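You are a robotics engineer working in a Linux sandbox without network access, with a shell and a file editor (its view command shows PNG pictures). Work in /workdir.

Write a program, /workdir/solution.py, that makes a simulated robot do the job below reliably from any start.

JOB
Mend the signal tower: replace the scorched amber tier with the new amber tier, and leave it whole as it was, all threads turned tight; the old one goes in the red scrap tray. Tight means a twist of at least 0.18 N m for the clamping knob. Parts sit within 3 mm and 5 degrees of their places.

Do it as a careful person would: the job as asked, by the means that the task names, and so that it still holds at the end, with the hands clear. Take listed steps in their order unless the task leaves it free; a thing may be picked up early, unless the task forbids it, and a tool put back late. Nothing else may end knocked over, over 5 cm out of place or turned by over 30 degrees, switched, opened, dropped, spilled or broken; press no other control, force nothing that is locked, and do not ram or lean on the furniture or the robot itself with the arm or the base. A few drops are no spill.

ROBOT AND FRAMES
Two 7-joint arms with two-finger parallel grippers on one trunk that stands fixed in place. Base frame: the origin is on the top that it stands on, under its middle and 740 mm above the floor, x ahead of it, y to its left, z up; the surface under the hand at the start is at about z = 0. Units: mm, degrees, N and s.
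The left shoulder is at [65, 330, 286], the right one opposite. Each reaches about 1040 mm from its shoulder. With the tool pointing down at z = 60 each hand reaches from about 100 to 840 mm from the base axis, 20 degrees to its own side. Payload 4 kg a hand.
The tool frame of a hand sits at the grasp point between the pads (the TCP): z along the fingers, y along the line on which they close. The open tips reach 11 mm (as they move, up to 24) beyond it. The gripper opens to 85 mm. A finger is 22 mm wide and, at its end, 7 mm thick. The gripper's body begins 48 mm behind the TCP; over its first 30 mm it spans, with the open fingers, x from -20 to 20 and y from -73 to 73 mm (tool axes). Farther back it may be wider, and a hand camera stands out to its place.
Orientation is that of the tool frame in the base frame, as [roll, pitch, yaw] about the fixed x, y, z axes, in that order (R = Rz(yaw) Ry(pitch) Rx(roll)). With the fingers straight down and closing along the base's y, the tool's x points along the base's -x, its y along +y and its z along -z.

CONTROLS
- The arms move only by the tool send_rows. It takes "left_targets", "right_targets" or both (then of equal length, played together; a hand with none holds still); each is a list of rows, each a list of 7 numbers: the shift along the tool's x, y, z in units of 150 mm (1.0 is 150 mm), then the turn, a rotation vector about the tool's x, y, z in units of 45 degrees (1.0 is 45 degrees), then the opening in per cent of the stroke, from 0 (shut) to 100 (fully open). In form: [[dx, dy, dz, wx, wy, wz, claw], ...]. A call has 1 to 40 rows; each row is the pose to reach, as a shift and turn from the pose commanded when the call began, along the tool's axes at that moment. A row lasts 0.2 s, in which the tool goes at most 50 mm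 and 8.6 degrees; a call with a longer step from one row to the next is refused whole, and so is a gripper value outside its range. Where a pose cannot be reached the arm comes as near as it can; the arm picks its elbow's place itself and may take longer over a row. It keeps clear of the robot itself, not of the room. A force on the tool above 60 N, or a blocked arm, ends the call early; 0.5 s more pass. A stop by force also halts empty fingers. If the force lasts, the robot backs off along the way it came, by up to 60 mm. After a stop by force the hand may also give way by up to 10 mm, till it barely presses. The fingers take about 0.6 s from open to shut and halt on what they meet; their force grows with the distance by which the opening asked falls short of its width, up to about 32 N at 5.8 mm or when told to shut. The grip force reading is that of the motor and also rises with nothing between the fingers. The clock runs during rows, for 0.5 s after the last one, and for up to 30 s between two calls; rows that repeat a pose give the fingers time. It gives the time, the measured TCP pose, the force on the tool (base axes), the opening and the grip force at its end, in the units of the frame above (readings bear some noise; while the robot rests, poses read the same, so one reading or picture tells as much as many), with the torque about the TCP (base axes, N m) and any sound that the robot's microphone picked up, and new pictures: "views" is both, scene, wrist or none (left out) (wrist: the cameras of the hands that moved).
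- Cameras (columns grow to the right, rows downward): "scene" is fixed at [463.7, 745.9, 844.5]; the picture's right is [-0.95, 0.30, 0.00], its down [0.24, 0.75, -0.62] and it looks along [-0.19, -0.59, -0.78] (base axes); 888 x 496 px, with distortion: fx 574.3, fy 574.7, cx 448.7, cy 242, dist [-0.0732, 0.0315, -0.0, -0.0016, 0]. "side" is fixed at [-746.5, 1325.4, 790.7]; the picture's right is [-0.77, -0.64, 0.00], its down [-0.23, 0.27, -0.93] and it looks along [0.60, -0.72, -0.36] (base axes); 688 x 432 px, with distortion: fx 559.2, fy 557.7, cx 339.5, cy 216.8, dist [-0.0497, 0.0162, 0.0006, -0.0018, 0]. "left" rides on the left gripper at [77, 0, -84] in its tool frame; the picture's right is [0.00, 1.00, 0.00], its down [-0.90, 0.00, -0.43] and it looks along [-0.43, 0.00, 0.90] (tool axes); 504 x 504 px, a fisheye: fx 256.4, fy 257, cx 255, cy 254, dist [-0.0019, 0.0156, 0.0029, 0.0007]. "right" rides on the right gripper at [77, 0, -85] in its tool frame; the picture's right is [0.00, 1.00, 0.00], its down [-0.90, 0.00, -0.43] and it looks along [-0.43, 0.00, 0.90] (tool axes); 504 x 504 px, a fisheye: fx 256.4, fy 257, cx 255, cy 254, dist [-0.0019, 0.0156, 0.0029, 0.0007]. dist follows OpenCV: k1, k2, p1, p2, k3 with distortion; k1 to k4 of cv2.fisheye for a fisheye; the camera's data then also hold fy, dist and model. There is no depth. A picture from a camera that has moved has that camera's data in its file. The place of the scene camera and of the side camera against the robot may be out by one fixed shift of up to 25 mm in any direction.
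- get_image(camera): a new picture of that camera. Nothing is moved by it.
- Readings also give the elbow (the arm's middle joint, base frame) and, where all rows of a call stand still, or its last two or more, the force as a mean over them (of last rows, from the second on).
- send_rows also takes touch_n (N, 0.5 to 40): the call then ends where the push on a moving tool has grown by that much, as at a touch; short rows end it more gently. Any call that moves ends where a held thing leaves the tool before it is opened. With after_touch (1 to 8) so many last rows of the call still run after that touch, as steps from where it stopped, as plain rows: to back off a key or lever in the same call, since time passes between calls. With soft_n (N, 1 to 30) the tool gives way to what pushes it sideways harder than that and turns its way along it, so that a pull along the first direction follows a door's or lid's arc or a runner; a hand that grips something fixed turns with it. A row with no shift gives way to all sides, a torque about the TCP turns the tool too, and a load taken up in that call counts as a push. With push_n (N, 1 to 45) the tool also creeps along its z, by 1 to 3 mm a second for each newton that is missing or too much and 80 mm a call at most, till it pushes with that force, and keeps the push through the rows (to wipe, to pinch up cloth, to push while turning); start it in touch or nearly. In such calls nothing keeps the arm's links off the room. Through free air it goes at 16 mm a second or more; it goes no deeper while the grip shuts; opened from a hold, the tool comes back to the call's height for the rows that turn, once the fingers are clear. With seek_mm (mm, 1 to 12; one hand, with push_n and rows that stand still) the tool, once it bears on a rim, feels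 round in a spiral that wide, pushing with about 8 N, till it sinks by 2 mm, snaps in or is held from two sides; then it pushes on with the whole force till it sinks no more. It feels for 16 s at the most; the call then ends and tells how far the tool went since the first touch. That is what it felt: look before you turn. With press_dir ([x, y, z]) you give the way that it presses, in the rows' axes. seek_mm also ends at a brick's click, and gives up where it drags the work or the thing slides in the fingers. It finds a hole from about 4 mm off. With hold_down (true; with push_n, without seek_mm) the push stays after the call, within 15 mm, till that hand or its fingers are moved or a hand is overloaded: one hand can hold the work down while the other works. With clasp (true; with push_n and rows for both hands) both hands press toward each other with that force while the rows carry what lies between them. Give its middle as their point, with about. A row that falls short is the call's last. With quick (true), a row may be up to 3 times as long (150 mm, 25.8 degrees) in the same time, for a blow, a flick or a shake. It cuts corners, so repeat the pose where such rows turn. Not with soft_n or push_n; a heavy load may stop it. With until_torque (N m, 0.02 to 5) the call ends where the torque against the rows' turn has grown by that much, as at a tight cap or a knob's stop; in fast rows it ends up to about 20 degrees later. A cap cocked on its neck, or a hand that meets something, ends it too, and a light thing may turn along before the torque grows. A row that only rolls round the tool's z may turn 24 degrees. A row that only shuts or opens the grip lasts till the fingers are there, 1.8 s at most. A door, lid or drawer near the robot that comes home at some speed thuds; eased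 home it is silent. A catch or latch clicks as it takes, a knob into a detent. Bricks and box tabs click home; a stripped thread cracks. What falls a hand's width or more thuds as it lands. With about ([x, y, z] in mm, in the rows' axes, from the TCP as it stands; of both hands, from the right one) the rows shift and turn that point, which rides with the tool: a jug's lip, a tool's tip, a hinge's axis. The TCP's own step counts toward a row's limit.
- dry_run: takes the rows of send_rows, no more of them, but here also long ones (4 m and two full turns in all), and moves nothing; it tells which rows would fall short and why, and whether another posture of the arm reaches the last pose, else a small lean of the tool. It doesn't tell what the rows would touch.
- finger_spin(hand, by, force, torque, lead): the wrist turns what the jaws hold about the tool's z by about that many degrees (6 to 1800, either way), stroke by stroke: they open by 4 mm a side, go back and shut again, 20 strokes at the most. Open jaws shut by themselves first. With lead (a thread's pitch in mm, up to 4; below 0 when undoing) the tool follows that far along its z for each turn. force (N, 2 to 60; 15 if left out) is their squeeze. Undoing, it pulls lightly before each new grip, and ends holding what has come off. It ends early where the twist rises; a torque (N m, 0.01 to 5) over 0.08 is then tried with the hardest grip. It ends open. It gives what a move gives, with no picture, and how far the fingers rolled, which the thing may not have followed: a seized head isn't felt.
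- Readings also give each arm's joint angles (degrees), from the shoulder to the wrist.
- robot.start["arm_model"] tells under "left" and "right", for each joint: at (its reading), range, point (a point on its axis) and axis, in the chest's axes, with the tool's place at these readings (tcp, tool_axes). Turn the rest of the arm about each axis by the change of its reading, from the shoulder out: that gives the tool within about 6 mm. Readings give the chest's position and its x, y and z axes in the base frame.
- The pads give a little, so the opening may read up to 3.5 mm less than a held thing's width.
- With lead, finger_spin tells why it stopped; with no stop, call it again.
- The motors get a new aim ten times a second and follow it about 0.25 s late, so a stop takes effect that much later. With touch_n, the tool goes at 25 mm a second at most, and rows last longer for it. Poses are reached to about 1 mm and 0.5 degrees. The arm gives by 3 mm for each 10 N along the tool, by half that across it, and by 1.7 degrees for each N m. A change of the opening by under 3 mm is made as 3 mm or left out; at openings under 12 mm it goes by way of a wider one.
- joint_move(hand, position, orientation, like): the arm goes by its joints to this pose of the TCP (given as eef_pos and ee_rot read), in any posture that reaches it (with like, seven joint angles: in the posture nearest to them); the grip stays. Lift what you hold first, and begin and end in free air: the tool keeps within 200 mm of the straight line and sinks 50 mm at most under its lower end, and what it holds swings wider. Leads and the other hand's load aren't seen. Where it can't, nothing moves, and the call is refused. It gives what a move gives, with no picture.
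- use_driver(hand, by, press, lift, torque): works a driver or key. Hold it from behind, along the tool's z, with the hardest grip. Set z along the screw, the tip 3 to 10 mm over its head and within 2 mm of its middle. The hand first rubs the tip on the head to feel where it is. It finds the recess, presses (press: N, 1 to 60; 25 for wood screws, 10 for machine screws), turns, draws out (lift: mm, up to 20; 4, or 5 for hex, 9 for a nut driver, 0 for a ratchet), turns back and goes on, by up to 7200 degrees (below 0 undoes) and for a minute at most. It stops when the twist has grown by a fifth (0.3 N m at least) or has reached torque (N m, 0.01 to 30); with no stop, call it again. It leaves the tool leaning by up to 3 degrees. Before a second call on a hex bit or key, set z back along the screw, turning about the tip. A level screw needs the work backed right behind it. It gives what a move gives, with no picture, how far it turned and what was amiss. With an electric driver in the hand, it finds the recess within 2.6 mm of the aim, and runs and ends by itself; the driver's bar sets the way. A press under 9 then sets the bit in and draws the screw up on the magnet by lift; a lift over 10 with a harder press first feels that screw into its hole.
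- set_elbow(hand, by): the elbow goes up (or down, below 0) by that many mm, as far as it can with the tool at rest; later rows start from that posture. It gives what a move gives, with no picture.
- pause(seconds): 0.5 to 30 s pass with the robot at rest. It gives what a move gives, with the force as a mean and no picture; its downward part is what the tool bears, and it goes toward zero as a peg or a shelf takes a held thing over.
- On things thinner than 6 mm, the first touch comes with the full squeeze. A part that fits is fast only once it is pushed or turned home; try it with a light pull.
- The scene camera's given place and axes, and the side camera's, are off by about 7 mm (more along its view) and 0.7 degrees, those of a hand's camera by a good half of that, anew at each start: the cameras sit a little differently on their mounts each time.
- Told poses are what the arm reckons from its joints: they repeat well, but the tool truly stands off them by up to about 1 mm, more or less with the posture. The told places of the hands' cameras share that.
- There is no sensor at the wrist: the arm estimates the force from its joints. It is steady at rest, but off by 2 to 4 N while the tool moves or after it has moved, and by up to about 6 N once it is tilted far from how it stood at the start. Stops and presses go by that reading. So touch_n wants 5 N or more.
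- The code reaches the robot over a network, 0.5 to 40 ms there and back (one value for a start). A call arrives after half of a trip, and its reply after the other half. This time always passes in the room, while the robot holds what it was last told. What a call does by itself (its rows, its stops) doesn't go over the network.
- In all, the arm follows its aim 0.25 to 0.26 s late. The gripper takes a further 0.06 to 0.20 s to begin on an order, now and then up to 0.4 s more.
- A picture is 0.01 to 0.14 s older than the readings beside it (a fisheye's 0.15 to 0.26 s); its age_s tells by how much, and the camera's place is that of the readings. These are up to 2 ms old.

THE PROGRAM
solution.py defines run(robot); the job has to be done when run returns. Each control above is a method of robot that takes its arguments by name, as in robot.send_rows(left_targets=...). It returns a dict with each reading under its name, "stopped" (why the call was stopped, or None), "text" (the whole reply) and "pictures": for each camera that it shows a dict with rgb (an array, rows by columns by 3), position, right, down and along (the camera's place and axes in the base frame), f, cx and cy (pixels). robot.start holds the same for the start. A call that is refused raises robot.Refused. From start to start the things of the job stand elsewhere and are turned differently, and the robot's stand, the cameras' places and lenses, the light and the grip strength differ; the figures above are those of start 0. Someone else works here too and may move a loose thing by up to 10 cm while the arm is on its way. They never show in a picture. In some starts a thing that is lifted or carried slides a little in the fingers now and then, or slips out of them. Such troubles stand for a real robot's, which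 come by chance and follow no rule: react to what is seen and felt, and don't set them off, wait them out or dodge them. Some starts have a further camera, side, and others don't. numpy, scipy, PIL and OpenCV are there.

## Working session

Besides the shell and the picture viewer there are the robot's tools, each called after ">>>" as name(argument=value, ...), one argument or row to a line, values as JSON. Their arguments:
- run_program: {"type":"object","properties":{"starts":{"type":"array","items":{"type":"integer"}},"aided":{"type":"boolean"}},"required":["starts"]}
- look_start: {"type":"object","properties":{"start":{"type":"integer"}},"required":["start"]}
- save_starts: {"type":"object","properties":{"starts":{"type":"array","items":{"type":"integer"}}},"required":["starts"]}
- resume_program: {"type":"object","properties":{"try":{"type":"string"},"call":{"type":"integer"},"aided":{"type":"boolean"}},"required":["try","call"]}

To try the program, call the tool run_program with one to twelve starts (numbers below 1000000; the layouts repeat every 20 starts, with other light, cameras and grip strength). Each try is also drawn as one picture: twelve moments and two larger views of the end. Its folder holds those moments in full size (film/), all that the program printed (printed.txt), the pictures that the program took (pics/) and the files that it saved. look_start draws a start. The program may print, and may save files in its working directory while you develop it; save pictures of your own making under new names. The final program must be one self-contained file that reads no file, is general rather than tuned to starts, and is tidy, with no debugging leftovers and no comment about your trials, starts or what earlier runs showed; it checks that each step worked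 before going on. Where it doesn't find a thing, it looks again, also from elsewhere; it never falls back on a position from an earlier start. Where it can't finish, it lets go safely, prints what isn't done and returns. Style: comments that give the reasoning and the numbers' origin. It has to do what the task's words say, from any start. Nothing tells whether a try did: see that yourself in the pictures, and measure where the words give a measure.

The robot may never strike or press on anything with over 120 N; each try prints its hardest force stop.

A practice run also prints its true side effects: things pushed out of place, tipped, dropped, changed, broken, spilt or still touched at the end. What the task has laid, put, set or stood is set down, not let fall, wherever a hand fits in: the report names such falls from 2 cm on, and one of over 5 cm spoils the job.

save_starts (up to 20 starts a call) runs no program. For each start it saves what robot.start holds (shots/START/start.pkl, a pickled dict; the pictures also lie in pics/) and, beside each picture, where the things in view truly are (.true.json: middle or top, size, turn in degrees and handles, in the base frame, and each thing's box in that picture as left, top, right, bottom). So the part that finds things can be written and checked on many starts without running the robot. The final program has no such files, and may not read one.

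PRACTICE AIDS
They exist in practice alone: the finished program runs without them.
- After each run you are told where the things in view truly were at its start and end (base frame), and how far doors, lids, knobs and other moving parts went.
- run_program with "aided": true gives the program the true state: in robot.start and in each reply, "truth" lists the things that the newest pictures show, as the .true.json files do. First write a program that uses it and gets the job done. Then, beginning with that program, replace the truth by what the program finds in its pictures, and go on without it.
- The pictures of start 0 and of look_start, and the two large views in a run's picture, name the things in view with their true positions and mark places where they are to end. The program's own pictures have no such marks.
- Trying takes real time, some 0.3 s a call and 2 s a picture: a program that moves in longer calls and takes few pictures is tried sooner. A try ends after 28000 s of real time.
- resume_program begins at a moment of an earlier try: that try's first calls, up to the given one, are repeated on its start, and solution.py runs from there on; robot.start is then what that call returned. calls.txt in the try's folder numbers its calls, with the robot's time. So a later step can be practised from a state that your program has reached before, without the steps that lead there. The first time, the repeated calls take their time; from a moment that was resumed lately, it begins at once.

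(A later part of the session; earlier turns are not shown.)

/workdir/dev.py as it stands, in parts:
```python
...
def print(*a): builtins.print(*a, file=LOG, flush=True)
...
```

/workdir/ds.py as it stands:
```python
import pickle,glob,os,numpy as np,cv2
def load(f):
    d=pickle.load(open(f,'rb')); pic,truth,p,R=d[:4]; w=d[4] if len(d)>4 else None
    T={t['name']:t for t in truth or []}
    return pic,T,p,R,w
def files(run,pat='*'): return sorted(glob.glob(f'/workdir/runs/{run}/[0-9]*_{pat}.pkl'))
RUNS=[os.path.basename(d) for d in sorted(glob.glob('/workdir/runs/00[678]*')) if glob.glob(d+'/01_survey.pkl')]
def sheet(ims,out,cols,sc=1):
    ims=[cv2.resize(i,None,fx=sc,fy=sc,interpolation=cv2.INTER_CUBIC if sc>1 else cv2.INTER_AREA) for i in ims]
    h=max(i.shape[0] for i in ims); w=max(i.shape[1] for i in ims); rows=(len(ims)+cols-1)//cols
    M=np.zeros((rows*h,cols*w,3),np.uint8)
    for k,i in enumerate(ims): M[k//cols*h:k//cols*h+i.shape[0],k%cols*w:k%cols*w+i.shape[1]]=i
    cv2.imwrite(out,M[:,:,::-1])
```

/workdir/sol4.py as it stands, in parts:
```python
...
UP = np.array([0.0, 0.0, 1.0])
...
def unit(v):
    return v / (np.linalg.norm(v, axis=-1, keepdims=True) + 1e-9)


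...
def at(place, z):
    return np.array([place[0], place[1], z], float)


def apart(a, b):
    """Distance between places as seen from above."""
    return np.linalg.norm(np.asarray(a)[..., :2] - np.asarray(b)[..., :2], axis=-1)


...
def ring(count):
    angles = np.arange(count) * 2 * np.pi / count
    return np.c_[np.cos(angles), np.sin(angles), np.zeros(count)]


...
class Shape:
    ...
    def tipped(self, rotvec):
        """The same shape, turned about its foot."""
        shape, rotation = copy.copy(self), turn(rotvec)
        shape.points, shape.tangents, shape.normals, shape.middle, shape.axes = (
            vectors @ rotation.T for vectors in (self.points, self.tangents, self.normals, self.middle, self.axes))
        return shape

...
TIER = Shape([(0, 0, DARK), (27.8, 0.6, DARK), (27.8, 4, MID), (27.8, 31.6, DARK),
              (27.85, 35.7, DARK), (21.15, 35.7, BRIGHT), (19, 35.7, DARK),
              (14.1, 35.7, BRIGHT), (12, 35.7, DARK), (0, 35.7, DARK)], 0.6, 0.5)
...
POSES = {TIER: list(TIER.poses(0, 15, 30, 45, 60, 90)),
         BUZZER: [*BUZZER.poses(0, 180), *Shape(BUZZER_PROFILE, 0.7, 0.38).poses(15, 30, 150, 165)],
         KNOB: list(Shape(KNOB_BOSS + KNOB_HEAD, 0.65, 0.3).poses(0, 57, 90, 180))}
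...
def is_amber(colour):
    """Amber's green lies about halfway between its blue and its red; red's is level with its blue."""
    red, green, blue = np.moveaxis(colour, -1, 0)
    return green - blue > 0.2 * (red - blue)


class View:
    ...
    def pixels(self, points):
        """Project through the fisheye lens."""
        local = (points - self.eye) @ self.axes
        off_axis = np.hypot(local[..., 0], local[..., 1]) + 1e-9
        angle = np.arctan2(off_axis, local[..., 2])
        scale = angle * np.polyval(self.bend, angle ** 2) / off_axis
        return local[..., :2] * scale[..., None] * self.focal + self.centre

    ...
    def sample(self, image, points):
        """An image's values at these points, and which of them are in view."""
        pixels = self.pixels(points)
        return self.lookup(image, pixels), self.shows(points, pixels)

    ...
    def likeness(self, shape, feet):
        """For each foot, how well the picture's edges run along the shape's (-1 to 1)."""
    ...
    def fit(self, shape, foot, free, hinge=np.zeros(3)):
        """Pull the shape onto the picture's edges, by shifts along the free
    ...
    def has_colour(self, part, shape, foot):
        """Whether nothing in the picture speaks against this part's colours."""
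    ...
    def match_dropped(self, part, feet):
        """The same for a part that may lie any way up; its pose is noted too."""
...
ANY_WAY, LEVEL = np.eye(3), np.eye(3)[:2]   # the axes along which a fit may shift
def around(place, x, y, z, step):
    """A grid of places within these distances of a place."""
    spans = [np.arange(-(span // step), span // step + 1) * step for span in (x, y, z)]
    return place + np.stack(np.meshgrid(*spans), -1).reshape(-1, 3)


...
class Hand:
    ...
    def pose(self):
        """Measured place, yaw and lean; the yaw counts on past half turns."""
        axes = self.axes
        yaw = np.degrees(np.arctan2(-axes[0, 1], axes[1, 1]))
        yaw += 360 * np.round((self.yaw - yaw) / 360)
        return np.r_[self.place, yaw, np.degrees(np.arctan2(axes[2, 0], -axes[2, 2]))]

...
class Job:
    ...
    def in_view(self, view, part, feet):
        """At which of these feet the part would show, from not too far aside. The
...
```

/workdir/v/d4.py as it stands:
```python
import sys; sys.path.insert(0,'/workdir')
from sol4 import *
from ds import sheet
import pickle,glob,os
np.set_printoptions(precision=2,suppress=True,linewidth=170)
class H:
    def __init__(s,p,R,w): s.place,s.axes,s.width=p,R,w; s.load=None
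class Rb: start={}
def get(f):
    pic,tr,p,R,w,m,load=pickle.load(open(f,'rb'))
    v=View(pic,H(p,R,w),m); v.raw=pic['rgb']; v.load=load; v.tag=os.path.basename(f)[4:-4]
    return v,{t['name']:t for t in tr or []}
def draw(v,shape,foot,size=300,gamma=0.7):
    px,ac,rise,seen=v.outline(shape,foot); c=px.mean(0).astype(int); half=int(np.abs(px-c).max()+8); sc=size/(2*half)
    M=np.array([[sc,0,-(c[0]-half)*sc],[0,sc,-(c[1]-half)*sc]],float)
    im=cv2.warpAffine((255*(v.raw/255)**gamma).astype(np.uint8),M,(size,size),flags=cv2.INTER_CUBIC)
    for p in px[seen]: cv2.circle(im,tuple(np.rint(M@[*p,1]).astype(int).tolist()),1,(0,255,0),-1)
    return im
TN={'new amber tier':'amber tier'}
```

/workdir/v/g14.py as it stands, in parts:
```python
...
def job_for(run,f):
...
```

>>> run_program(
  starts=[60400,60401,60402,60403,60404,60405,60406,60407,60408,60409,60410,60411],
  aided=true,
)

```text
start 60400: the program ran to its end; ended at 1106 s after 409 calls; force stops 0; side effects: none; picture: runs/041_start60400/film.png
truly, at the start (base frame, mm): green tier middle [365.0, 230.0, 54.0], turned -90.0 degrees; amber tier middle [216.0, 42.0, 18.0], turned 136.0 degrees; red tier middle [365.0, 230.0, 126.0], turned -90.0 degrees; buzzer middle [365.0, 230.0, 152.0], turned -90.0 degrees; clamping knob middle [365.0, 230.0, 172.0], turned -90.0 degrees; scorched amber tier middle [365.0, 230.0, 90.0], turned -90.0 degrees; red scrap tray top [365.0, 420.0, 4.0], turned -90.0 degrees; tower leaflet middle [588.0, 188.0, 133.0], turned -80.0 degrees; red plug middle [308.0, -155.0, 6.0], turned 180.0 degrees
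truly, at the end (base frame, mm): green tier middle [365.0, 230.0, 54.0], turned -90.0 degrees; amber tier middle [364.0, 231.0, 90.0], turned 110.0 degrees; red tier middle [365.0, 230.0, 126.0], turned -90.0 degrees; buzzer middle [365.0, 231.0, 152.0], turned -90.0 degrees; clamping knob middle [365.0, 230.0, 172.0], turned 107.0 degrees; scorched amber tier middle [366.0, 418.0, 22.0], turned -60.0 degrees; red scrap tray top [365.0, 420.0, 4.0], turned -90.0 degrees; tower leaflet middle [588.0, 188.0, 133.0], turned -80.0 degrees; scrap tray middle [365.0, 420.0, 15.0], turned -90.0 degrees
INJECT drop clamping knob [342.9 162.9 224.1]
clamping knob: it is not between the fingers
clamping knob: it is no longer where it was
clamping knob: it is no longer where it was
clamping knob: it is no longer where it was
clamping knob: it is no longer where it was
clamping knob: it is no longer where it was
clamping knob: it is no longer where it was
INJECT drop new amber tier [289.9 135.3 225.6]
new amber tier: it is not between the fingers
The knob resists with 0.38 N m.
The tower is mended, and the scorched tier is in the tray.

start 60401: the program ran to its end; ended at 1135 s after 357 calls; force stops 0; side effects: none; picture: runs/041_start60401/film.png
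truly, at the start (base frame, mm): green tier middle [365.0, 230.0, 54.0], turned -90.0 degrees; amber tier middle [258.0, 121.0, 18.0], turned 45.0 degrees; red tier middle [365.0, 230.0, 126.0], turned -90.0 degrees; buzzer middle [365.0, 230.0, 152.0], turned -90.0 degrees; clamping knob middle [365.0, 230.0, 172.0], turned -90.0 degrees; scorched amber tier middle [365.0, 230.0, 90.0], turned -90.0 degrees; red scrap tray top [365.0, 420.0, 4.0], turned -90.0 degrees; tower leaflet middle [613.0, 257.0, 133.0], turned -82.0 degrees; scrap tray middle [365.0, 420.0, 15.0], turned -90.0 degrees
truly, at the end (base frame, mm): green tier middle [366.0, 230.0, 54.0], turned -90.0 degrees; amber tier middle [365.0, 231.0, 90.0], turned 45.0 degrees; red tier middle [402.0, 158.0, 31.0], turned -127.0 degrees; buzzer middle [329.0, 45.0, 8.0], turned 80.0 degrees; clamping knob middle [409.0, 93.0, 13.0], turned 0.0 degrees; scorched amber tier middle [365.0, 418.0, 22.0], turned -60.0 degrees; red scrap tray top [365.0, 420.0, 4.0], turned -90.0 degrees; tower leaflet middle [613.0, 257.0, 133.0], turned -82.0 degrees; scrap tray middle [365.0, 420.0, 15.0], turned -90.0 degrees
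225. ]
buzzer: it is not between the fingers
INJECT drop red tier [413.9 126.3 225. ]
red tier: it is not between the fingers
red tier: it is no longer where it was
red tier: it is no longer where it was
red tier: it is no longer where it was
red tier: it is no longer where it was
red tier: it is no longer where it was
red tier: it is no longer where it was
red tier: it is no longer where it was
red tier: it is no longer where it was
red tier: it is no longer where it was
Stopped: the red tier did not get to its place. Not done: put the red tier back; put the buzzer back; screw the knob tight.

start 60402: the program ran to its end; ended at 1093 s after 416 calls; force stops 0; side effects: none; picture: runs/041_start60402/film.png
truly, at the start (base frame, mm): green tier middle [365.0, 180.0, 54.0], turned -90.0 degrees; amber tier middle [253.0, 61.0, 18.0], turned 160.0 degrees; red tier middle [365.0, 180.0, 126.0], turned -90.0 degrees; buzzer middle [365.0, 180.0, 152.0], turned -90.0 degrees; clamping knob middle [365.0, 180.0, 172.0], turned -90.0 degrees; scorched amber tier middle [365.0, 180.0, 90.0], turned -90.0 degrees; red scrap tray top [365.0, 370.0, 4.0], turned -90.0 degrees; scrap tray middle [365.0, 370.0, 15.0], turned -90.0 degrees
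truly, at the end (base frame, mm): green tier middle [365.0, 180.0, 54.0], turned -94.0 degrees; amber tier middle [365.0, 180.0, 90.0], turned 131.0 degrees; red tier middle [366.0, 180.0, 126.0], turned 153.0 degrees; buzzer middle [366.0, 180.0, 152.0], turned 123.0 degrees; clamping knob middle [365.0, 180.0, 172.0], turned 86.0 degrees; scorched amber tier middle [365.0, 369.0, 22.0], turned -62.0 degrees; red scrap tray top [365.0, 370.0, 4.0], turned -90.0 degrees; tower leaflet middle [617.0, 283.0, 133.0], turned -101.0 degrees; scrap tray middle [365.0, 370.0, 15.0], turned -90.0 degrees
INJECT drop scorched amber tier [365.1 298.7  65.3]
scorched amber tier: it is not between the fingers
scorched amber tier: it is no longer where it was
scorched amber tier: it is no longer where it was
scorched amber tier: it is no longer where it was
scorched amber tier: it is no longer where it was
INJECT drop clamping knob [365.5 179.9 225.3]
clamping knob: it is not between the fingers
The knob resists with 0.42 N m.
The tower is mended, and the scorched tier is in the tray.

start 60403: the program ran to its end; ended at 1527 s after 679 calls; force stops 0; side effects: none; picture: runs/041_start60403/film.png
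truly, at the start (base frame, mm): green tier middle [365.0, 280.0, 54.0], turned -90.0 degrees; amber tier middle [410.0, 139.0, 18.0], turned -81.0 degrees; red tier middle [365.0, 280.0, 126.0], turned -90.0 degrees; buzzer middle [365.0, 280.0, 152.0], turned -90.0 degrees; clamping knob middle [365.0, 280.0, 172.0], turned -90.0 degrees; scorched amber tier middle [365.0, 280.0, 90.0], turned -90.0 degrees; red scrap tray top [365.0, 470.0, 4.0], turned -90.0 degrees; red plug middle [308.0, -105.0, 6.0], turned 179.0 degrees; blue plug middle [232.0, -65.0, 6.0], turned 179.0 degrees; black plug middle [346.0, -175.0, 6.0], turned 179.0 degrees; scrap tray middle [365.0, 470.0, 15.0], turned -90.0 degrees; yellow plug middle [270.0, -190.0, 6.0], turned 179.0 degrees
truly, at the end (base frame, mm): green tier middle [365.0, 280.0, 54.0], turned -91.0 degrees; amber tier middle [365.0, 280.0, 90.0], turned -88.0 degrees; red tier middle [327.0, 442.0, 22.0], turned -156.0 degrees; buzzer middle [425.0, -133.0, 28.0], turned 101.0 degrees; clamping knob middle [485.0, 205.0, 13.0], turned 23.0 degrees; scorched amber tier middle [369.0, 491.0, 22.0], turned -73.0 degrees; red scrap tray top [365.0, 470.0, 4.0], turned -90.0 degrees; black plug middle [346.0, -175.0, 6.0], turned 179.0 degrees; red plug middle [308.0, -105.0, 6.0], turned 179.0 degrees; yellow plug middle [270.0, -190.0, 6.0], turned 179.0 degrees; wiring chart middle [684.0, -330.0, 133.0], turned -90.0 degrees; blue plug middle [232.0, -65.0, 6.0], turned 179.0 degrees
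 [425.6 315.3 224.9]
red tier: it is not between the fingers
red tier: it is not between the fingers
INJECT drop buzzer [365.5 278.4 224.3]
buzzer: it is not between the fingers
buzzer: it is no longer where it was
buzzer: it is no longer where it was
buzzer: it is no longer where it was
buzzer: it is no longer where it was
buzzer: no grip is in reach
buzzer: it is no longer where it was
buzzer: it is no longer where it was
buzzer: it is no longer where it was
buzzer: it is no longer where it was
Stopped: the buzzer did not get to its place. Not done: put the buzzer back; screw the knob tight.

start 60404: the program ran to its end; ended at 985 s after 397 calls; force stops 0; side effects: none; picture: runs/041_start60404/film.png
truly, at the start (base frame, mm): green tier middle [365.0, 180.0, 54.0], turned -90.0 degrees; amber tier middle [296.0, 18.0, 18.0], turned -119.0 degrees; red tier middle [365.0, 180.0, 126.0], turned -90.0 degrees; buzzer middle [365.0, 180.0, 152.0], turned -90.0 degrees; clamping knob middle [365.0, 180.0, 172.0], turned -90.0 degrees; scorched amber tier middle [365.0, 180.0, 90.0], turned -90.0 degrees; red scrap tray top [365.0, 370.0, 4.0], turned -90.0 degrees; tower leaflet middle [571.0, 283.0, 133.0], turned -90.0 degrees
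truly, at the end (base frame, mm): green tier middle [365.0, 180.0, 54.0], turned -90.0 degrees; amber tier middle [365.0, 180.0, 90.0], turned -164.0 degrees; red tier middle [365.0, 179.0, 126.0], turned -91.0 degrees; buzzer middle [365.0, 179.0, 152.0], turned -91.0 degrees; clamping knob middle [365.0, 180.0, 172.0], turned -19.0 degrees; scorched amber tier middle [365.0, 370.0, 22.0], turned 28.0 degrees; red scrap tray top [365.0, 370.0, 4.0], turned -90.0 degrees; tower leaflet middle [571.0, 283.0, 133.0], turned -90.0 degrees; scrap tray middle [365.0, 370.0, 15.0], turned -90.0 degrees
INJECT drop scorched amber tier [294.3 360.3  64.4]
scorched amber tier: it is not between the fingers
INJECT drop new amber tier [298.6 170.3  49.8]
new amber tier: it is not between the fingers
new amber tier: the arm fell short
The knob resists with 0.52 N m.
The tower is mended, and the scorched tier is in the tray.

start 60405: the program ran to its end; ended at 773 s after 320 calls; force stops 0; side effects: none; picture: runs/041_start60405/film.png
truly, at the start (base frame, mm): green tier middle [365.0, 180.0, 54.0], turned -90.0 degrees; amber tier middle [248.0, 31.0, 18.0], turned -2.0 degrees; red tier middle [365.0, 180.0, 126.0], turned -90.0 degrees; buzzer middle [365.0, 180.0, 152.0], turned -90.0 degrees; clamping knob middle [365.0, 180.0, 172.0], turned -90.0 degrees; scorched amber tier middle [365.0, 180.0, 90.0], turned -90.0 degrees; red scrap tray top [365.0, 370.0, 4.0], turned -90.0 degrees; tower leaflet middle [611.0, 142.0, 133.0], turned -91.0 degrees; blue plug middle [232.0, -165.0, 6.0], turned 179.0 degrees; red plug middle [308.0, -205.0, 6.0], turned 179.0 degrees
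truly, at the end (base frame, mm): green tier middle [365.0, 180.0, 54.0], turned -90.0 degrees; amber tier middle [365.0, 180.0, 90.0], turned -5.0 degrees; red tier middle [365.0, 179.0, 126.0], turned -91.0 degrees; buzzer middle [365.0, 179.0, 152.0], turned -91.0 degrees; clamping knob middle [365.0, 180.0, 172.0], turned 155.0 degrees; scorched amber tier middle [365.0, 370.0, 22.0], turned -60.0 degrees; red scrap tray top [365.0, 370.0, 4.0], turned -90.0 degrees; tower leaflet middle [611.0, 142.0, 133.0], turned -91.0 degrees; scrap tray middle [365.0, 370.0, 15.0], turned -90.0 degrees
INJECT drop buzzer [340.9  -9.1 224.4]
buzzer: it is not between the fingers
INJECT drop new amber tier [366.  179.5 225.9]
new amber tier: it is not between the fingers
The knob resists with 0.32 N m.
The tower is mended, and the scorched tier is in the tray.

start 60406: the program ran to its end; ended at 884 s after 349 calls; force stops 0; side effects: none; picture: runs/041_start60406/film.png
truly, at the start (base frame, mm): green tier middle [365.0, 180.0, 54.0], turned -90.0 degrees; amber tier middle [447.0, 211.0, 18.0], turned -139.0 degrees; red tier middle [365.0, 180.0, 126.0], turned -90.0 degrees; buzzer middle [365.0, 180.0, 152.0], turned -90.0 degrees; clamping knob middle [365.0, 180.0, 172.0], turned -90.0 degrees; scorched amber tier middle [365.0, 180.0, 90.0], turned -90.0 degrees; red scrap tray top [365.0, 370.0, 4.0], turned -90.0 degrees; tower leaflet middle [623.0, 192.0, 133.0], turned -86.0 degrees
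truly, at the end (base frame, mm): green tier middle [365.0, 180.0, 54.0], turned -90.0 degrees; amber tier middle [365.0, 180.0, 90.0], turned 31.0 degrees; red tier middle [365.0, 180.0, 126.0], turned -90.0 degrees; buzzer middle [365.0, 180.0, 152.0], turned -91.0 degrees; clamping knob middle [365.0, 180.0, 172.0], turned -31.0 degrees; scorched amber tier middle [364.0, 371.0, 22.0], turned -60.0 degrees; red scrap tray top [365.0, 370.0, 4.0], turned -90.0 degrees; tower leaflet middle [623.0, 192.0, 133.0], turned -86.0 degrees; scrap tray middle [365.0, 370.0, 15.0], turned -90.0 degrees
INJECT drop red tier [234.8  85.6 225.3]
red tier: it is not between the fingers
INJECT drop clamping knob [339.2 113.2 225.1]
clamping knob: it is not between the fingers
clamping knob: it has moved
The knob resists with 0.55 N m.
The tower is mended, and the scorched tier is in the tray.

start 60407: the program ran to its end; ended at 816 s after 362 calls; force stops 0; side effects: none; picture: runs/041_start60407/film.png
truly, at the start (base frame, mm): green tier middle [365.0, 180.0, 54.0], turned -90.0 degrees; amber tier middle [328.0, 88.0, 18.0], turned -167.0 degrees; red tier middle [365.0, 180.0, 126.0], turned -90.0 degrees; buzzer middle [365.0, 180.0, 152.0], turned -90.0 degrees; clamping knob middle [365.0, 180.0, 172.0], turned -90.0 degrees; scorched amber tier middle [365.0, 180.0, 90.0], turned -90.0 degrees; red scrap tray top [365.0, 370.0, 4.0], turned -90.0 degrees; scrap tray middle [365.0, 370.0, 15.0], turned -90.0 degrees; red tape gun middle [304.0, 704.0, 29.0], turned 10.0 degrees
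truly, at the end (base frame, mm): green tier middle [365.0, 180.0, 54.0], turned -90.0 degrees; amber tier middle [366.0, 180.0, 90.0], turned -147.0 degrees; red tier middle [365.0, 180.0, 126.0], turned -90.0 degrees; buzzer middle [365.0, 180.0, 152.0], turned 84.0 degrees; clamping knob middle [365.0, 180.0, 172.0], turned -27.0 degrees; scorched amber tier middle [364.0, 370.0, 22.0], turned -60.0 degrees; red scrap tray top [365.0, 370.0, 4.0], turned -90.0 degrees; scrap tray middle [365.0, 370.0, 15.0], turned -90.0 degrees; tower leaflet middle [653.0, 232.0, 133.0], turned -98.0 degrees
INJECT drop scorched amber tier [365.2 179.4 128.8]
scorched amber tier: it is not between the fingers
red tier: it is no longer where it was
INJECT drop buzzer [305.5 105.  224.6]
buzzer: it is not between the fingers
buzzer: no grip is in reach
The knob resists with 0.31 N m.
The tower is mended, and the scorched tier is in the tray.

start 60408: the program ran to its end; ended at 793 s after 330 calls; force stops 0; side effects: none; picture: runs/041_start60408/film.png
truly, at the start (base frame, mm): green tier middle [365.0, 280.0, 54.0], turned -90.0 degrees; amber tier middle [386.0, 124.0, 18.0], turned 69.0 degrees; red tier middle [365.0, 280.0, 126.0], turned -90.0 degrees; buzzer middle [365.0, 280.0, 152.0], turned -90.0 degrees; clamping knob middle [365.0, 280.0, 172.0], turned -90.0 degrees; scorched amber tier middle [365.0, 280.0, 90.0], turned -90.0 degrees; red scrap tray top [365.0, 470.0, 4.0], turned -90.0 degrees; tower leaflet middle [603.0, 192.0, 133.0], turned -102.0 degrees; scrap tray middle [365.0, 470.0, 15.0], turned -90.0 degrees; red plug middle [308.0, -105.0, 6.0], turned 179.0 degrees; black plug middle [346.0, -175.0, 6.0], turned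 179.0 degrees; blue plug middle [232.0, -65.0, 6.0], turned 179.0 degrees
truly, at the end (base frame, mm): green tier middle [366.0, 280.0, 54.0], turned -90.0 degrees; amber tier middle [365.0, 280.0, 90.0], turned 79.0 degrees; red tier middle [365.0, 281.0, 126.0], turned -81.0 degrees; buzzer middle [365.0, 279.0, 152.0], turned -90.0 degrees; clamping knob middle [365.0, 280.0, 172.0], turned 38.0 degrees; scorched amber tier middle [364.0, 470.0, 22.0], turned -67.0 degrees; red scrap tray top [365.0, 470.0, 4.0], turned -90.0 degrees; tower leaflet middle [603.0, 192.0, 133.0], turned -102.0 degrees; scrap tray middle [365.0, 470.0, 15.0], turned -90.0 degrees
INJECT drop clamping knob [280.4 124.8 225.4]
clamping knob: it is not between the fingers
clamping knob: it has moved
INJECT drop red tier [365.6 280.7 224.6]
red tier: it is not between the fingers
The knob resists with 0.33 N m.
The tower is mended, and the scorched tier is in the tray.

start 60409: the program ran to its end; ended at 2569 s after 423 calls; force stops 0; side effects: none; picture: runs/041_start60409/film.png
truly, at the start (base frame, mm): green tier middle [365.0, 180.0, 54.0], turned -90.0 degrees; amber tier middle [365.0, -19.0, 18.0], turned -144.0 degrees; red tier middle [365.0, 180.0, 126.0], turned -90.0 degrees; buzzer middle [365.0, 180.0, 152.0], turned -90.0 degrees; clamping knob middle [365.0, 180.0, 172.0], turned -90.0 degrees; scorched amber tier middle [365.0, 180.0, 90.0], turned -90.0 degrees; red scrap tray top [365.0, 370.0, 4.0], turned -90.0 degrees
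truly, at the end (base frame, mm): green tier middle [365.0, 180.0, 54.0], turned -90.0 degrees; amber tier middle [365.0, -19.0, 18.0], turned -144.0 degrees; red tier middle [365.0, 180.0, 126.0], turned -90.0 degrees; buzzer middle [365.0, 180.0, 152.0], turned -90.0 degrees; clamping knob middle [366.0, 190.0, 176.0], turned 136.0 degrees; scorched amber tier middle [365.0, 180.0, 90.0], turned -90.0 degrees; red scrap tray top [365.0, 370.0, 4.0], turned -90.0 degrees; red plug middle [308.0, -205.0, 6.0], turned 179.0 degrees; black plug middle [346.0, -275.0, 6.0], turned 179.0 degrees; blue plug middle [232.0, -165.0, 6.0], turned 179.0 degrees; tower leaflet middle [620.0, 191.0, 133.0], turned -88.0 degrees
INJECT drop clamping knob [364.5 180.2 234.4]
clamping knob: it is not between the fingers
clamping knob: it is no longer where it was
clamping knob: it is no longer where it was
clamping knob: it is no longer where it was
clamping knob: it is no longer where it was
Stopped: the clamping knob was not found. Not done: take the knob off; take the buzzer off; take the red tier off; put the scorched tier into the tray

start 60410: the program ran to its end; ended at 989 s after 171 calls; force stops 0; side effects: none; picture: runs/041_start60410/film.png
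truly, at the start (base frame, mm): green tier middle [365.0, 180.0, 54.0], turned -90.0 degrees; amber tier middle [210.0, 34.0, 18.0], turned -38.0 degrees; red tier middle [365.0, 180.0, 126.0], turned -90.0 degrees; buzzer middle [365.0, 180.0, 152.0], turned -90.0 degrees; clamping knob middle [365.0, 180.0, 172.0], turned -90.0 degrees; scorched amber tier middle [365.0, 180.0, 90.0], turned -90.0 degrees; red scrap tray top [365.0, 370.0, 4.0], turned -90.0 degrees; tower leaflet middle [549.0, 58.0, 133.0], turned -89.0 degrees; scrap tray middle [365.0, 370.0, 15.0], turned -90.0 degrees
truly, at the end (base frame, mm): green tier middle [365.0, 180.0, 54.0], turned -90.0 degrees; amber tier middle [210.0, 34.0, 18.0], turned -38.0 degrees; red tier middle [365.0, 180.0, 126.0], turned -90.0 degrees; buzzer middle [365.0, 180.0, 152.0], turned -90.0 degrees; clamping knob middle [322.0, 329.0, 18.0], turned 7.0 degrees; scorched amber tier middle [365.0, 180.0, 90.0], turned -90.0 degrees; red scrap tray top [365.0, 370.0, 4.0], turned -90.0 degrees; tower leaflet middle [549.0, 58.0, 133.0], turned -89.0 degrees; red plug middle [308.0, -205.0, 6.0], turned 179.0 degrees; black plug middle [346.0, -275.0, 6.0], turned 179.0 degrees; blue plug middle [232.0, -165.0, 6.0], turned 179.0 degrees
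INJECT drop clamping knob [364.1 370.7  90.2]
clamping knob: it is not between the fingers
clamping knob: it is no longer where it was
Stopped: the clamping knob was not found. Not done: take the knob off; take the buzzer off; take the red tier off; put the scorched tier into the tray

start 60411: the program ran to its end; ended at 851 s after 330 calls; force stops 0; side effects: none; picture: runs/041_start60411/film.png
truly, at the start (base frame, mm): green tier middle [365.0, 180.0, 54.0], turned -90.0 degrees; amber tier middle [404.0, 18.0, 18.0], turned 50.0 degrees; red tier middle [365.0, 180.0, 126.0], turned -90.0 degrees; buzzer middle [365.0, 180.0, 152.0], turned -90.0 degrees; clamping knob middle [365.0, 180.0, 172.0], turned -90.0 degrees; scorched amber tier middle [365.0, 180.0, 90.0], turned -90.0 degrees; red scrap tray top [365.0, 370.0, 4.0], turned -90.0 degrees; scrap tray middle [365.0, 370.0, 15.0], turned -90.0 degrees
truly, at the end (base frame, mm): green tier middle [365.0, 180.0, 54.0], turned -90.0 degrees; amber tier middle [365.0, 180.0, 90.0], turned 22.0 degrees; red tier middle [365.0, 180.0, 126.0], turned -90.0 degrees; buzzer middle [365.0, 180.0, 152.0], turned -80.0 degrees; clamping knob middle [365.0, 180.0, 172.0], turned 143.0 degrees; scorched amber tier middle [366.0, 370.0, 22.0], turned -60.0 degrees; red scrap tray top [365.0, 370.0, 4.0], turned -90.0 degrees; tower leaflet middle [611.0, 220.0, 133.0], turned -81.0 degrees; scrap tray middle [365.0, 370.0, 15.0], turned -90.0 degrees
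INJECT drop red tier [363.5 180.2 166.6]
red tier: it is not between the fingers
INJECT drop new amber tier [403.1  17.5  56.6]
new amber tier: it is not between the fingers
INJECT drop new amber tier [382.3 100.1 225.3]
new amber tier: it is not between the fingers
The knob resists with 0.61 N m.
The tower is mended, and the scorched tier is in the tray.
```

```bash
cd /workdir && f(){ echo == $1; grep -v "^   \(cal\|hand\|spin\|go\|plan\|LOST\)" runs/041_start$1/log.txt | awk "/INJECT drop $2/{f=1} f" | head -$3 | cut -c1-150; }; f 60400 clamp 24; f 60401 red 22; f 60402 scor 16; f 60410 clamp 12; f 60403 buzz 14
```

```text
== 60400
INJECT drop clamping knob [342.9 162.9 224.1]
clamping knob: it is not between the fingers
   dropped? [286s #10] clampi 130 [261.9  53.    0. ] err [-3.1 -0.  -3.5] TILT 90 57 90 28.0
[286s #10] found clamping knob [261.9  53.    0. ] err [-3.1 -0.  -3.5] TILT 90 (57, 90)
   dropped? [298s #11] clampi 18 None err None TILT 90 true [265.   53.    3.5] 57 90 28.0
clamping knob: it is no longer where it was
   dropped? [303s #12] clampi 130 None err None TILT 90 true [265.   53.    3.5] 57 90 28.0
   dropped? [312s #13] clampi 450 None err None TILT 90 true [265.   53.    3.5] 57 90 28.0
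   dropped? [338s #14] clampi 450 None err None TILT 90 true [265.   53.    3.5] 57 90 28.0
   dropped? [360s #15] clampi 450 None err None TILT 90 true [265.   53.    3.5] 57 90 28.0
   dropped? [393s #16] clampi 450 None err None TILT 90 true [265.   53.    3.5] 57 90 28.0
   dropped? [426s #17] clampi 450 [261.1  54.7   0. ] err [-3.9  1.7 -3.5] TILT 90 0 0 28.0
[426s #17] found clamping knob [261.1  54.7   0. ] err [-3.9  1.7 -3.5] TILT 90 (0, 0)
   dropped? [460s #18] clampi 18 None err None TILT 90 true [265.   53.    3.5] 0 0 28.0
clamping knob: it is no longer where it was
   dropped? [465s #19] clampi 130 [263.3  53.9   0. ] err [-1.7  0.9 -3.5] TILT 90 0 0 28.0
[465s #19] found clamping knob [263.3  53.9   0. ] err [-1.7  0.9 -3.5] TILT 90 (0, 0)
   dropped? [473s #20] clampi 18 None err None TILT 90 true [265.   53.    3.5] 0 0 28.0
clamping knob: it is no longer where it was
   dropped? [479s #21] clampi 130 [261.2  53.    0. ] err [-3.8  0.  -3.5] TILT 90 57 216 28.0
[479s #21] found clamping knob [261.2  53.    0. ] err [-3.8  0.  -3.5] TILT 90 (57, 216)
   dropped? [487s #22] clampi 18 None err None TILT 90 true [265.   53.    3.5] 57 216 28.0
clamping knob: it is no longer where it was
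   dropped? [492s #23] clampi 130 [262.5  54.4   0. ] err [-2.5  1.4 -3.5] TILT 90 0 0 28.0
== 60401
INJECT drop red tier [413.9 126.3 225. ]
red tier: it is not between the fingers
   dropped? [488s #42] red ti 450 [404.4 155.5   0. ] err [  2.4  -2.5 -13. ] TILT 76 90 287 -37.0
[488s #42] found red tier [404.4 155.5   0. ] err [  2.4  -2.5 -13. ] TILT 76 (90, 287)
   dropped? [523s #43] red ti 18 None err None TILT 76 true [402. 158.  13.] 90 287 -37.0
red tier: it is no longer where it was
   dropped? [531s #44] red ti 130 None err None TILT 76 true [402. 158.  13.] 90 287 -37.0
   dropped? [554s #45] red ti 450 [405.  155.7   0. ] err [  3.   -2.3 -13. ] TILT 76 90 287 -37.0
[554s #45] found red tier [405.  155.7   0. ] err [  3.   -2.3 -13. ] TILT 76 (90, 287)
   dropped? [589s #46] red ti 18 None err None TILT 76 true [402. 158.  13.] 90 287 -37.0
red tier: it is no longer where it was
   dropped? [597s #47] red ti 130 None err None TILT 76 true [402. 158.  13.] 90 287 -37.0
   dropped? [620s #48] red ti 450 [405.5 155.    0. ] err [  3.5  -3.  -13. ] TILT 76 90 287 -37.0
[620s #48] found red tier [405.5 155.    0. ] err [  3.5  -3.  -13. ] TILT 76 (90, 287)
   dropped? [656s #49] red ti 18 None err None TILT 76 true [402. 158.  13.] 90 287 -37.0
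red tier: it is no longer where it was
   dropped? [667s #50] red ti 130 None err None TILT 76 true [402. 158.  13.] 90 287 -37.0
   dropped? [691s #51] red ti 450 [405.6 155.    0. ] err [  3.6  -3.  -13. ] TILT 76 90 288 -37.0
[691s #51] found red tier [405.6 155.    0. ] err [  3.6  -3.  -13. ] TILT 76 (90, 288)
   dropped? [726s #52] red ti 18 None err None TILT 76 true [402. 158.  13.] 90 288 -37.0
red tier: it is no longer where it was
   dropped? [734s #53] red ti 130 None err None TILT 76 true [402. 158.  13.] 90 288 -37.0
== 60402
INJECT drop scorched amber tier [365.1 298.7  65.3]
scorched amber tier: it is not between the fingers
   dropped? [397s #25] scorch 130 None err None TILT 90 true [375. 269.  10.] 0 0 87.0
   dropped? [428s #26] scorch 450 None err None TILT 90 true [375. 269.  10.] 0 0 87.0
   dropped? [464s #27] scorch 450 [375.7 269.8   0. ] err [  0.7   0.8 -10. ] TILT 90 90 88 87.0
[464s #27] found scorched amber tier [375.7 269.8   0. ] err [  0.7   0.8 -10. ] TILT 90 (90, 88)
   dropped? [504s #28] scorch 18 None err None TILT 90 true [375. 269.  10.] 90 88 87.0
scorched amber tier: it is no longer where it was
   dropped? [512s #29] scorch 130 [376.  269.2   0. ] err [  1.    0.2 -10. ] TILT 90 90 267 87.0
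[512s #29] found scorched amber tier [376.  269.2   0. ] err [  1.    0.2 -10. ] TILT 90 (90, 267)
   dropped? [538s #30] scorch 18 None err None TILT 90 true [375. 269.  10.] 90 267 87.0
scorched amber tier: it is no longer where it was
   dropped? [547s #31] scorch 130 [376.  269.2   0. ] err [  1.    0.2 -10. ] TILT 90 90 267 87.0
[547s #31] found scorched amber tier [376.  269.2   0. ] err [  1.    0.2 -10. ] TILT 90 (90, 267)
   dropped? [572s #32] scorch 18 None err None TILT 90 true [375. 269.  10.] 90 267 87.0
scorched amber tier: it is no longer where it was
== 60410
INJECT drop clamping knob [364.1 370.7  90.2]
clamping knob: it is not between the fingers
   dropped? [301s #10] clampi 130 None err None TILT 55 true [322.  329.    5.5] 0 0 97.0
   dropped? [310s #11] clampi 450 None err None TILT 55 true [322.  329.    5.5] 0 0 97.0
   dropped? [334s #12] clampi 450 None err None TILT 55 true [322.  329.    5.5] 0 0 97.0
   dropped? [360s #13] clampi 450 None err None TILT 55 true [322.  329.    5.5] 0 0 97.0
   dropped? [388s #14] clampi 450 None err None TILT 55 true [322.  329.    5.5] 0 0 97.0
   dropped? [421s #15] clampi 450 None err None TILT 55 true [322.  329.    5.5] 0 0 97.0
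   dropped? [443s #16] clampi 450 None err None TILT 55 true [322.  329.    5.5] 0 0 97.0
   dropped? [477s #17] clampi 450 None err None TILT 55 true [322.  329.    5.5] 0 0 97.0
   dropped? [489s #18] clampi 450 [469.8  10.1   0. ] err [ 147.8 -318.9   -5.5] TILT 55 90 154 97.0
[489s #18] found clamping knob [469.8  10.1   0. ] err [ 147.8 -318.9   -5.5] TILT 55 (90, 154)
== 60403
INJECT drop buzzer [365.5 278.4 224.3]
buzzer: it is not between the fingers
   dropped? [581s #49] buzzer 450 None err None TILT 45 true [370. 270. 161.] 0 0 9.0
   dropped? [588s #50] buzzer 450 None err None TILT 45 true [370. 270. 161.] 0 0 9.0
   dropped? [600s #51] buzzer 450 None err None TILT 45 true [370. 270. 161.] 0 0 9.0
   dropped? [611s #52] buzzer 450 None err None TILT 45 true [370. 270. 161.] 0 0 9.0
   dropped? [620s #53] buzzer 450 None err None TILT 45 true [370. 270. 161.] 0 0 9.0
   dropped? [630s #54] buzzer 450 None err None TILT 45 true [370. 270. 161.] 0 0 9.0
   dropped? [640s #55] buzzer 450 None err None TILT 45 true [370. 270. 161.] 0 0 9.0
   dropped? [652s #56] buzzer 450 None err None TILT 45 true [370. 270. 161.] 0 0 9.0
   dropped? [661s #57] buzzer 450 [395.8 233.8   0. ] err [  25.8  -36.2 -161. ] TILT 45 150 270 9.0
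[661s #57] found buzzer [395.8 233.8   0. ] err [  25.8  -36.2 -161. ] TILT 45 (150, 270)
   dropped? [679s #58] buzzer 18 None err None TILT 90 true [ 430. -160.   20.] 150 270 191.0
buzzer: it is no longer where it was
```

```bash
cd /workdir/v && cat > g17.py <<'E'
from d4 import *
import re
exec(open('g14.py').read().split('def job_for')[1].split('def cands')[0].join(['def job_for','']))
ims=[]
for run,fs,name in (('60400',['011','012','018','020'],'clamping knob'),('60401',['043','044'],'red tier'),('60402',['025','028','030'],'scorched amber tier'),('60410',['010','011','012'],'clamping knob')):
  for n in fs:
    r='/workdir/runs/041_start'+run; f=glob.glob(f'{r}/{n}_*.pkl')[0]
    J,TR=job_for(r,f); v,tr=get(f); p=[p for p in J.parts if p.name==name][0]; t=TR[name]
    foot=at(t['centre'],4 if run=='60410' else 0); p.dropped=True
    got=v.match_dropped(p,around(foot,18,18,0,1.5))
    print(run,n,'rod',J.rod,'eye',v.eye,'in_view',J.in_view(v,p,foot),J.in_view(v,p,around(foot,18,18,0,1.5)).mean().round(2),'match',got,p.pose.tilt,p.pose.heading)
    c=v.pixels(np.array(t['centre'])).astype(int); h=90
    M=np.array([[1.2,0,-(c[0]-h)*1.2],[0,1.2,-(c[1]-h)*1.2]],float)
    ims.append(cv2.warpAffine(v.raw,M,(216,216),flags=cv2.INTER_CUBIC))
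cv2.imwrite('o.png',np.vstack([np.hstack(ims[:6]),np.hstack(ims[6:])])[...,::-1])
E
python3 g17.py
```

```text
60400 011 rod [365. 230.   0.] eye [376.86  56.03 117.88] in_view True 0.82 match None 0 0
60400 012 rod [365. 230.   0.] eye [372.24  56.2  254.2 ] in_view True 0.97 match None 0 0
60400 018 rod [365. 230.   0.] eye [333.11  70.93 174.41] in_view True 0.97 match None 0 0
60400 020 rod [365. 230.   0.] eye [334.2   69.72 174.91] in_view True 0.97 match None 0 0
60401 043 rod [365. 230.   0.] eye [414.39 131.79 215.34] in_view True 1.0 match None 0 0
60401 044 rod [365. 230.   0.] eye [411.58 138.69 343.44] in_view True 1.0 match None 0 0
60402 025 rod [365. 180.   0.] eye [363.86 296.78 342.82] in_view True 1.0 match None 0 0
60402 028 rod [365. 180.   0.] eye [380.9  391.03 119.86] in_view True 1.0 match None 0 0
60402 030 rod [365. 180.   0.] eye [383.45 390.02 120.25] in_view True 1.0 match None 0 0
60410 010 rod [365. 180.   0.] eye [362.93 449.54 311.41] in_view True 1.0 match None 0 0
60410 011 rod [365. 180.   0.] eye [362.41 259.32 352.51] in_view True 1.0 match None 0 0
60410 012 rod [365. 180.   0.] eye [403.88 114.39 350.6 ] in_view True 1.0 match None 0 0
```

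View /workdir/v/o.png

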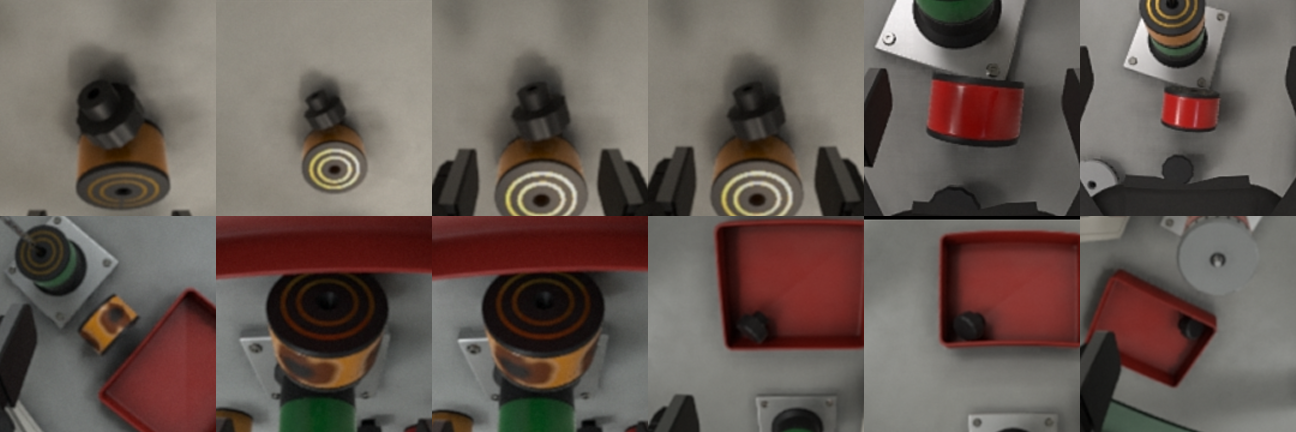

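```bash
cd /workdir/v && cat > g18.py <<'E'
from d4 import *
import re
exec(open('g14.py').read().split('def job_for')[1].split('def cands')[0].join(['def job_for','']))
ims=[]
for run,fs,name in (('60400',['011','012','018','020'],'clamping knob'),('60401',['043','044'],'red tier'),('60402',['025','028','030'],'scorched amber tier'),('60410',['010','011','012'],'clamping knob')):
  for n in fs:
    r='/workdir/runs/041_start'+run; f=glob.glob(f'{r}/{n}_*.pkl')[0]
    J,TR=job_for(r,f); v,tr=get(f); p=[p for p in J.parts if p.name==name][0]; t=TR[name]
    foot=at(t['centre'],4 if run=='60410' else 0); p.dropped=True
    poses=POSES[p.shape]; near=around(foot,9,9,0,1.5)
    judge=v.silhouette if p.colour=='black' else v.likeness
    sc=np.array([judge(q,near) for q in poses]); out=[]
    for i in np.argsort(-sc.max(1))[:3]:
        ft,veer,sup=v.fit(poses[i],near[sc[i].argmax()],LEVEL,UP); q=poses[i].tipped(veer*UP)
        out.append('%d/%d s%.2f>%.2f u%.2f c%d'%(q.tilt,q.heading,sc[i].max(),judge(q,ft[None])[0],sup,v.has_colour(p,q,ft)))
        if len(out)==1: ims.append(draw(v,q,ft,216))
    print(run,n,out)
cv2.imwrite('o.png',np.vstack([np.hstack(ims[:6]),np.hstack(ims[6:])])[...,::-1])
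E
python3 g18.py
```

```text
60400 011 ['90/315 s0.52>0.50 u0.24 c1', '57/54 s0.49>0.49 u0.28 c1', '90/210 s0.49>0.54 u0.48 c1']
60400 012 ['57/216 s0.54>0.56 u0.31 c1', '90/285 s0.53>0.50 u0.29 c1', '0/0 s0.53>0.48 u0.33 c1']
60400 018 ['57/216 s0.49>0.47 u0.25 c1', '90/300 s0.45>0.46 u0.34 c1', '57/306 s0.44>0.43 u0.31 c1']
60400 020 ['57/216 s0.49>0.51 u0.23 c1', '0/0 s0.45>0.45 u0.33 c1', '90/300 s0.44>0.45 u0.33 c1']
60401 043 ['90/105 s0.49>0.46 u0.27 c1', '90/285 s0.46>0.44 u0.26 c1', '15/0 s0.38>0.34 u0.13 c1']
60401 044 ['90/105 s0.49>0.48 u0.38 c1', '90/285 s0.48>0.52 u0.40 c1', '15/0 s0.46>0.42 u0.15 c1']
60402 025 ['90/270 s0.54>0.57 u0.70 c1', '90/90 s0.54>0.53 u0.73 c1', '90/105 s0.48>0.44 u0.20 c1']
60402 028 ['90/90 s0.88>0.88 u0.72 c0', '90/270 s0.85>0.85 u0.55 c0', '90/75 s0.74>0.89 u0.74 c0']
60402 030 ['90/90 s0.88>0.89 u0.74 c0', '90/270 s0.85>0.85 u0.58 c0', '90/75 s0.75>0.89 u0.73 c0']
60410 010 ['90/45 s0.45>0.44 u0.29 c1', '57/216 s0.45>0.42 u0.27 c1', '57/306 s0.44>0.45 u0.13 c1']
60410 011 ['90/270 s0.62>0.59 u0.29 c1', '57/36 s0.58>0.58 u0.31 c1', '57/288 s0.57>0.52 u0.30 c1']
60410 012 ['90/150 s0.56>0.49 u0.21 c1', '90/270 s0.56>0.49 u0.23 c1', '57/36 s0.55>0.52 u0.32 c1']
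```

View /workdir/v/o.png

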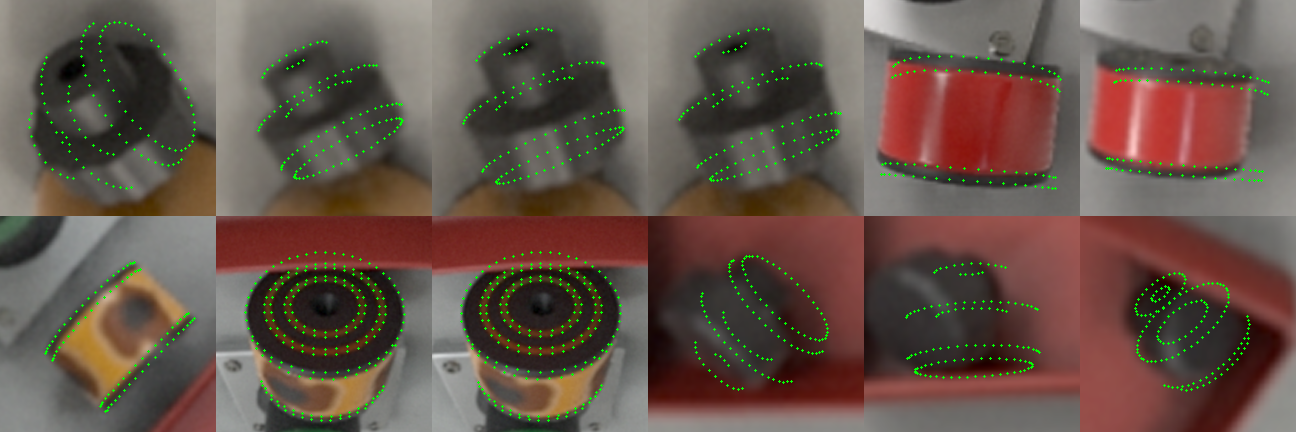

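```bash
cd /workdir/v && cat > g19.py <<'E'
from d4 import *
import random,collections
from multiprocessing import Pool
cv2.setNumThreads(1)
def one(f):
    d=pickle.load(open(f,'rb'))
    if not d[1]: return []
    v,tr=get(f); out=[]
    for n,t in tr.items():
        if n not in('red tier','amber tier','scorched amber tier'): continue
        if v.load and TN.get(v.load,v.load)==n: continue
        c=np.array(t['centre'])
        if apart(c,v.tool)>250: continue
        if t['tilt']<2 or t['tilt']>178: ax=np.eye(3)
        elif abs(t['tilt']-90)<2:
            near=around(at(c,0),3,3,0,1.5); P=[q for q in POSES[TIER] if q.tilt==90]
            ax=P[int(np.argmax([v.likeness(q,near).max() for q in P]))].axes
        else: continue
        # only the top of the stack or loose
        if c[2]>40 and any(apart(u['centre'],c)<10 and u['centre'][2]>c[2]+5 and u['name']!=TN.get(v.load,v.load) for u in tr.values()): continue
        o=ring(36)@ax; pts=c+27.85*o
        wall,seen=v.sample(v.rgb,pts); seen&=(unit(v.eye-pts)*o).sum(1)>0.15
        if seen.sum()<4: continue
        w=wall[seen]/v.grey; r=[]
        for col in (np.median(w,0),w.mean(0)):
            r.append((bool(col[0]>1.1*col[2] and is_amber(col)==(n!='red tier')),bool(col[0]>1.1*col[2] and is_amber(col)==(n=='red tier'))))
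        out.append((n,t['tilt']>2 and t['tilt']<178,r,f))
    return out
if __name__=='__main__':
    F=sorted(glob.glob('/workdir/runs/04*/*.pkl')+glob.glob('/workdir/runs/039*/*.pkl')); F=[f for f in F if 'views' in f or 'reach' in f]
    print(len(F))
    with Pool(2) as Q: R=sum(Q.map(one,F,8),[])
    S=collections.defaultdict(lambda:np.zeros(5,int))
    for n,ly,r,f in R: S[n,ly]+=[1,r[0][0],r[0][1],r[1][0],r[1][1]]
    for k,x in S.items(): print(k,'n, median right/wrong, mean right/wrong',x)
    for n,ly,r,f in R:
        if r[0][0] and not r[1][0]: print('worse',n,ly,f[14:])
E
time python3 g19.py | head -40
```

```text
1285multiprocessing.pool.RemoteTraceback: 
"""
Traceback (most recent call last):
  File "/workdir/v/g19.py", line 20, in one
    if c[2]>40 and any(apart(u['centre'],c)<10 and u['centre'][2]>c[2]+5 and u['name']!=TN.get(v.load,v.load) for u in tr.values()): continue
                   ~~~^^^^^^^^^^^^^^^^^^^^^^^^^^^^^^^^^^^^^^^^^^^^^^^^^^^^^^^^^^^^^^^^^^^^^^^^^^^^^^^^^^^^^^^^^^^^^^^^^^^^^^^^^^^^^
  File "/workdir/v/g19.py", line 20, in <genexpr>
    if c[2]>40 and any(apart(u['centre'],c)<10 and u['centre'][2]>c[2]+5 and u['name']!=TN.get(v.load,v.load) for u in tr.values()): continue
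                             ~^^^^^^^^^^
KeyError: 'centre'
"""

The above exception was the direct cause of the following exception:

Traceback (most recent call last):
  File "/workdir/v/g19.py", line 32, in <module>
    with Pool(2) as Q: R=sum(Q.map(one,F,8),[])
                             ~~~~~^^^^^^^^^
KeyError: 'centre'

real	0m13.216s
user	0m21.128s
sys	0m3.957s
```

```bash
cd /workdir/v && sed -i "s/any(apart(u\['centre'\],c)<10/any('centre' in u and apart(u['centre'],c)<10/" g19.py && time python3 g19.py | head -40
```

```text
1285
('amber tier', False) n, median right/wrong, mean right/wrong [517 477   0 485   1]
('red tier', False) n, median right/wrong, mean right/wrong [410 406   3 406   3]
('scorched amber tier', False) n, median right/wrong, mean right/wrong [244 239   2 243   1]
('red tier', True) n, median right/wrong, mean right/wrong [9 9 0 9 0]
('scorched amber tier', True) n, median right/wrong, mean right/wrong [33 24  2 28  0]
('amber tier', True) n, median right/wrong, mean right/wrong [2 2 0 2 0]
worse amber tier False 039_start60207/008_views.pkl
worse amber tier False 040_start60307/008_views.pkl
worse amber tier False 041_start60402/028_reach_table.pkl
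worse amber tier False 041_start60402/030_reach_table.pkl
worse amber tier False 041_start60402/032_reach_table.pkl
worse amber tier False 041_start60402/034_reach_table.pkl
worse amber tier False 041_start60402/036_reach_table.pkl
worse amber tier False 041_start60407/019_reach_tower.pkl
real	0m25.944s
user	0m41.385s
sys	0m8.684s
```

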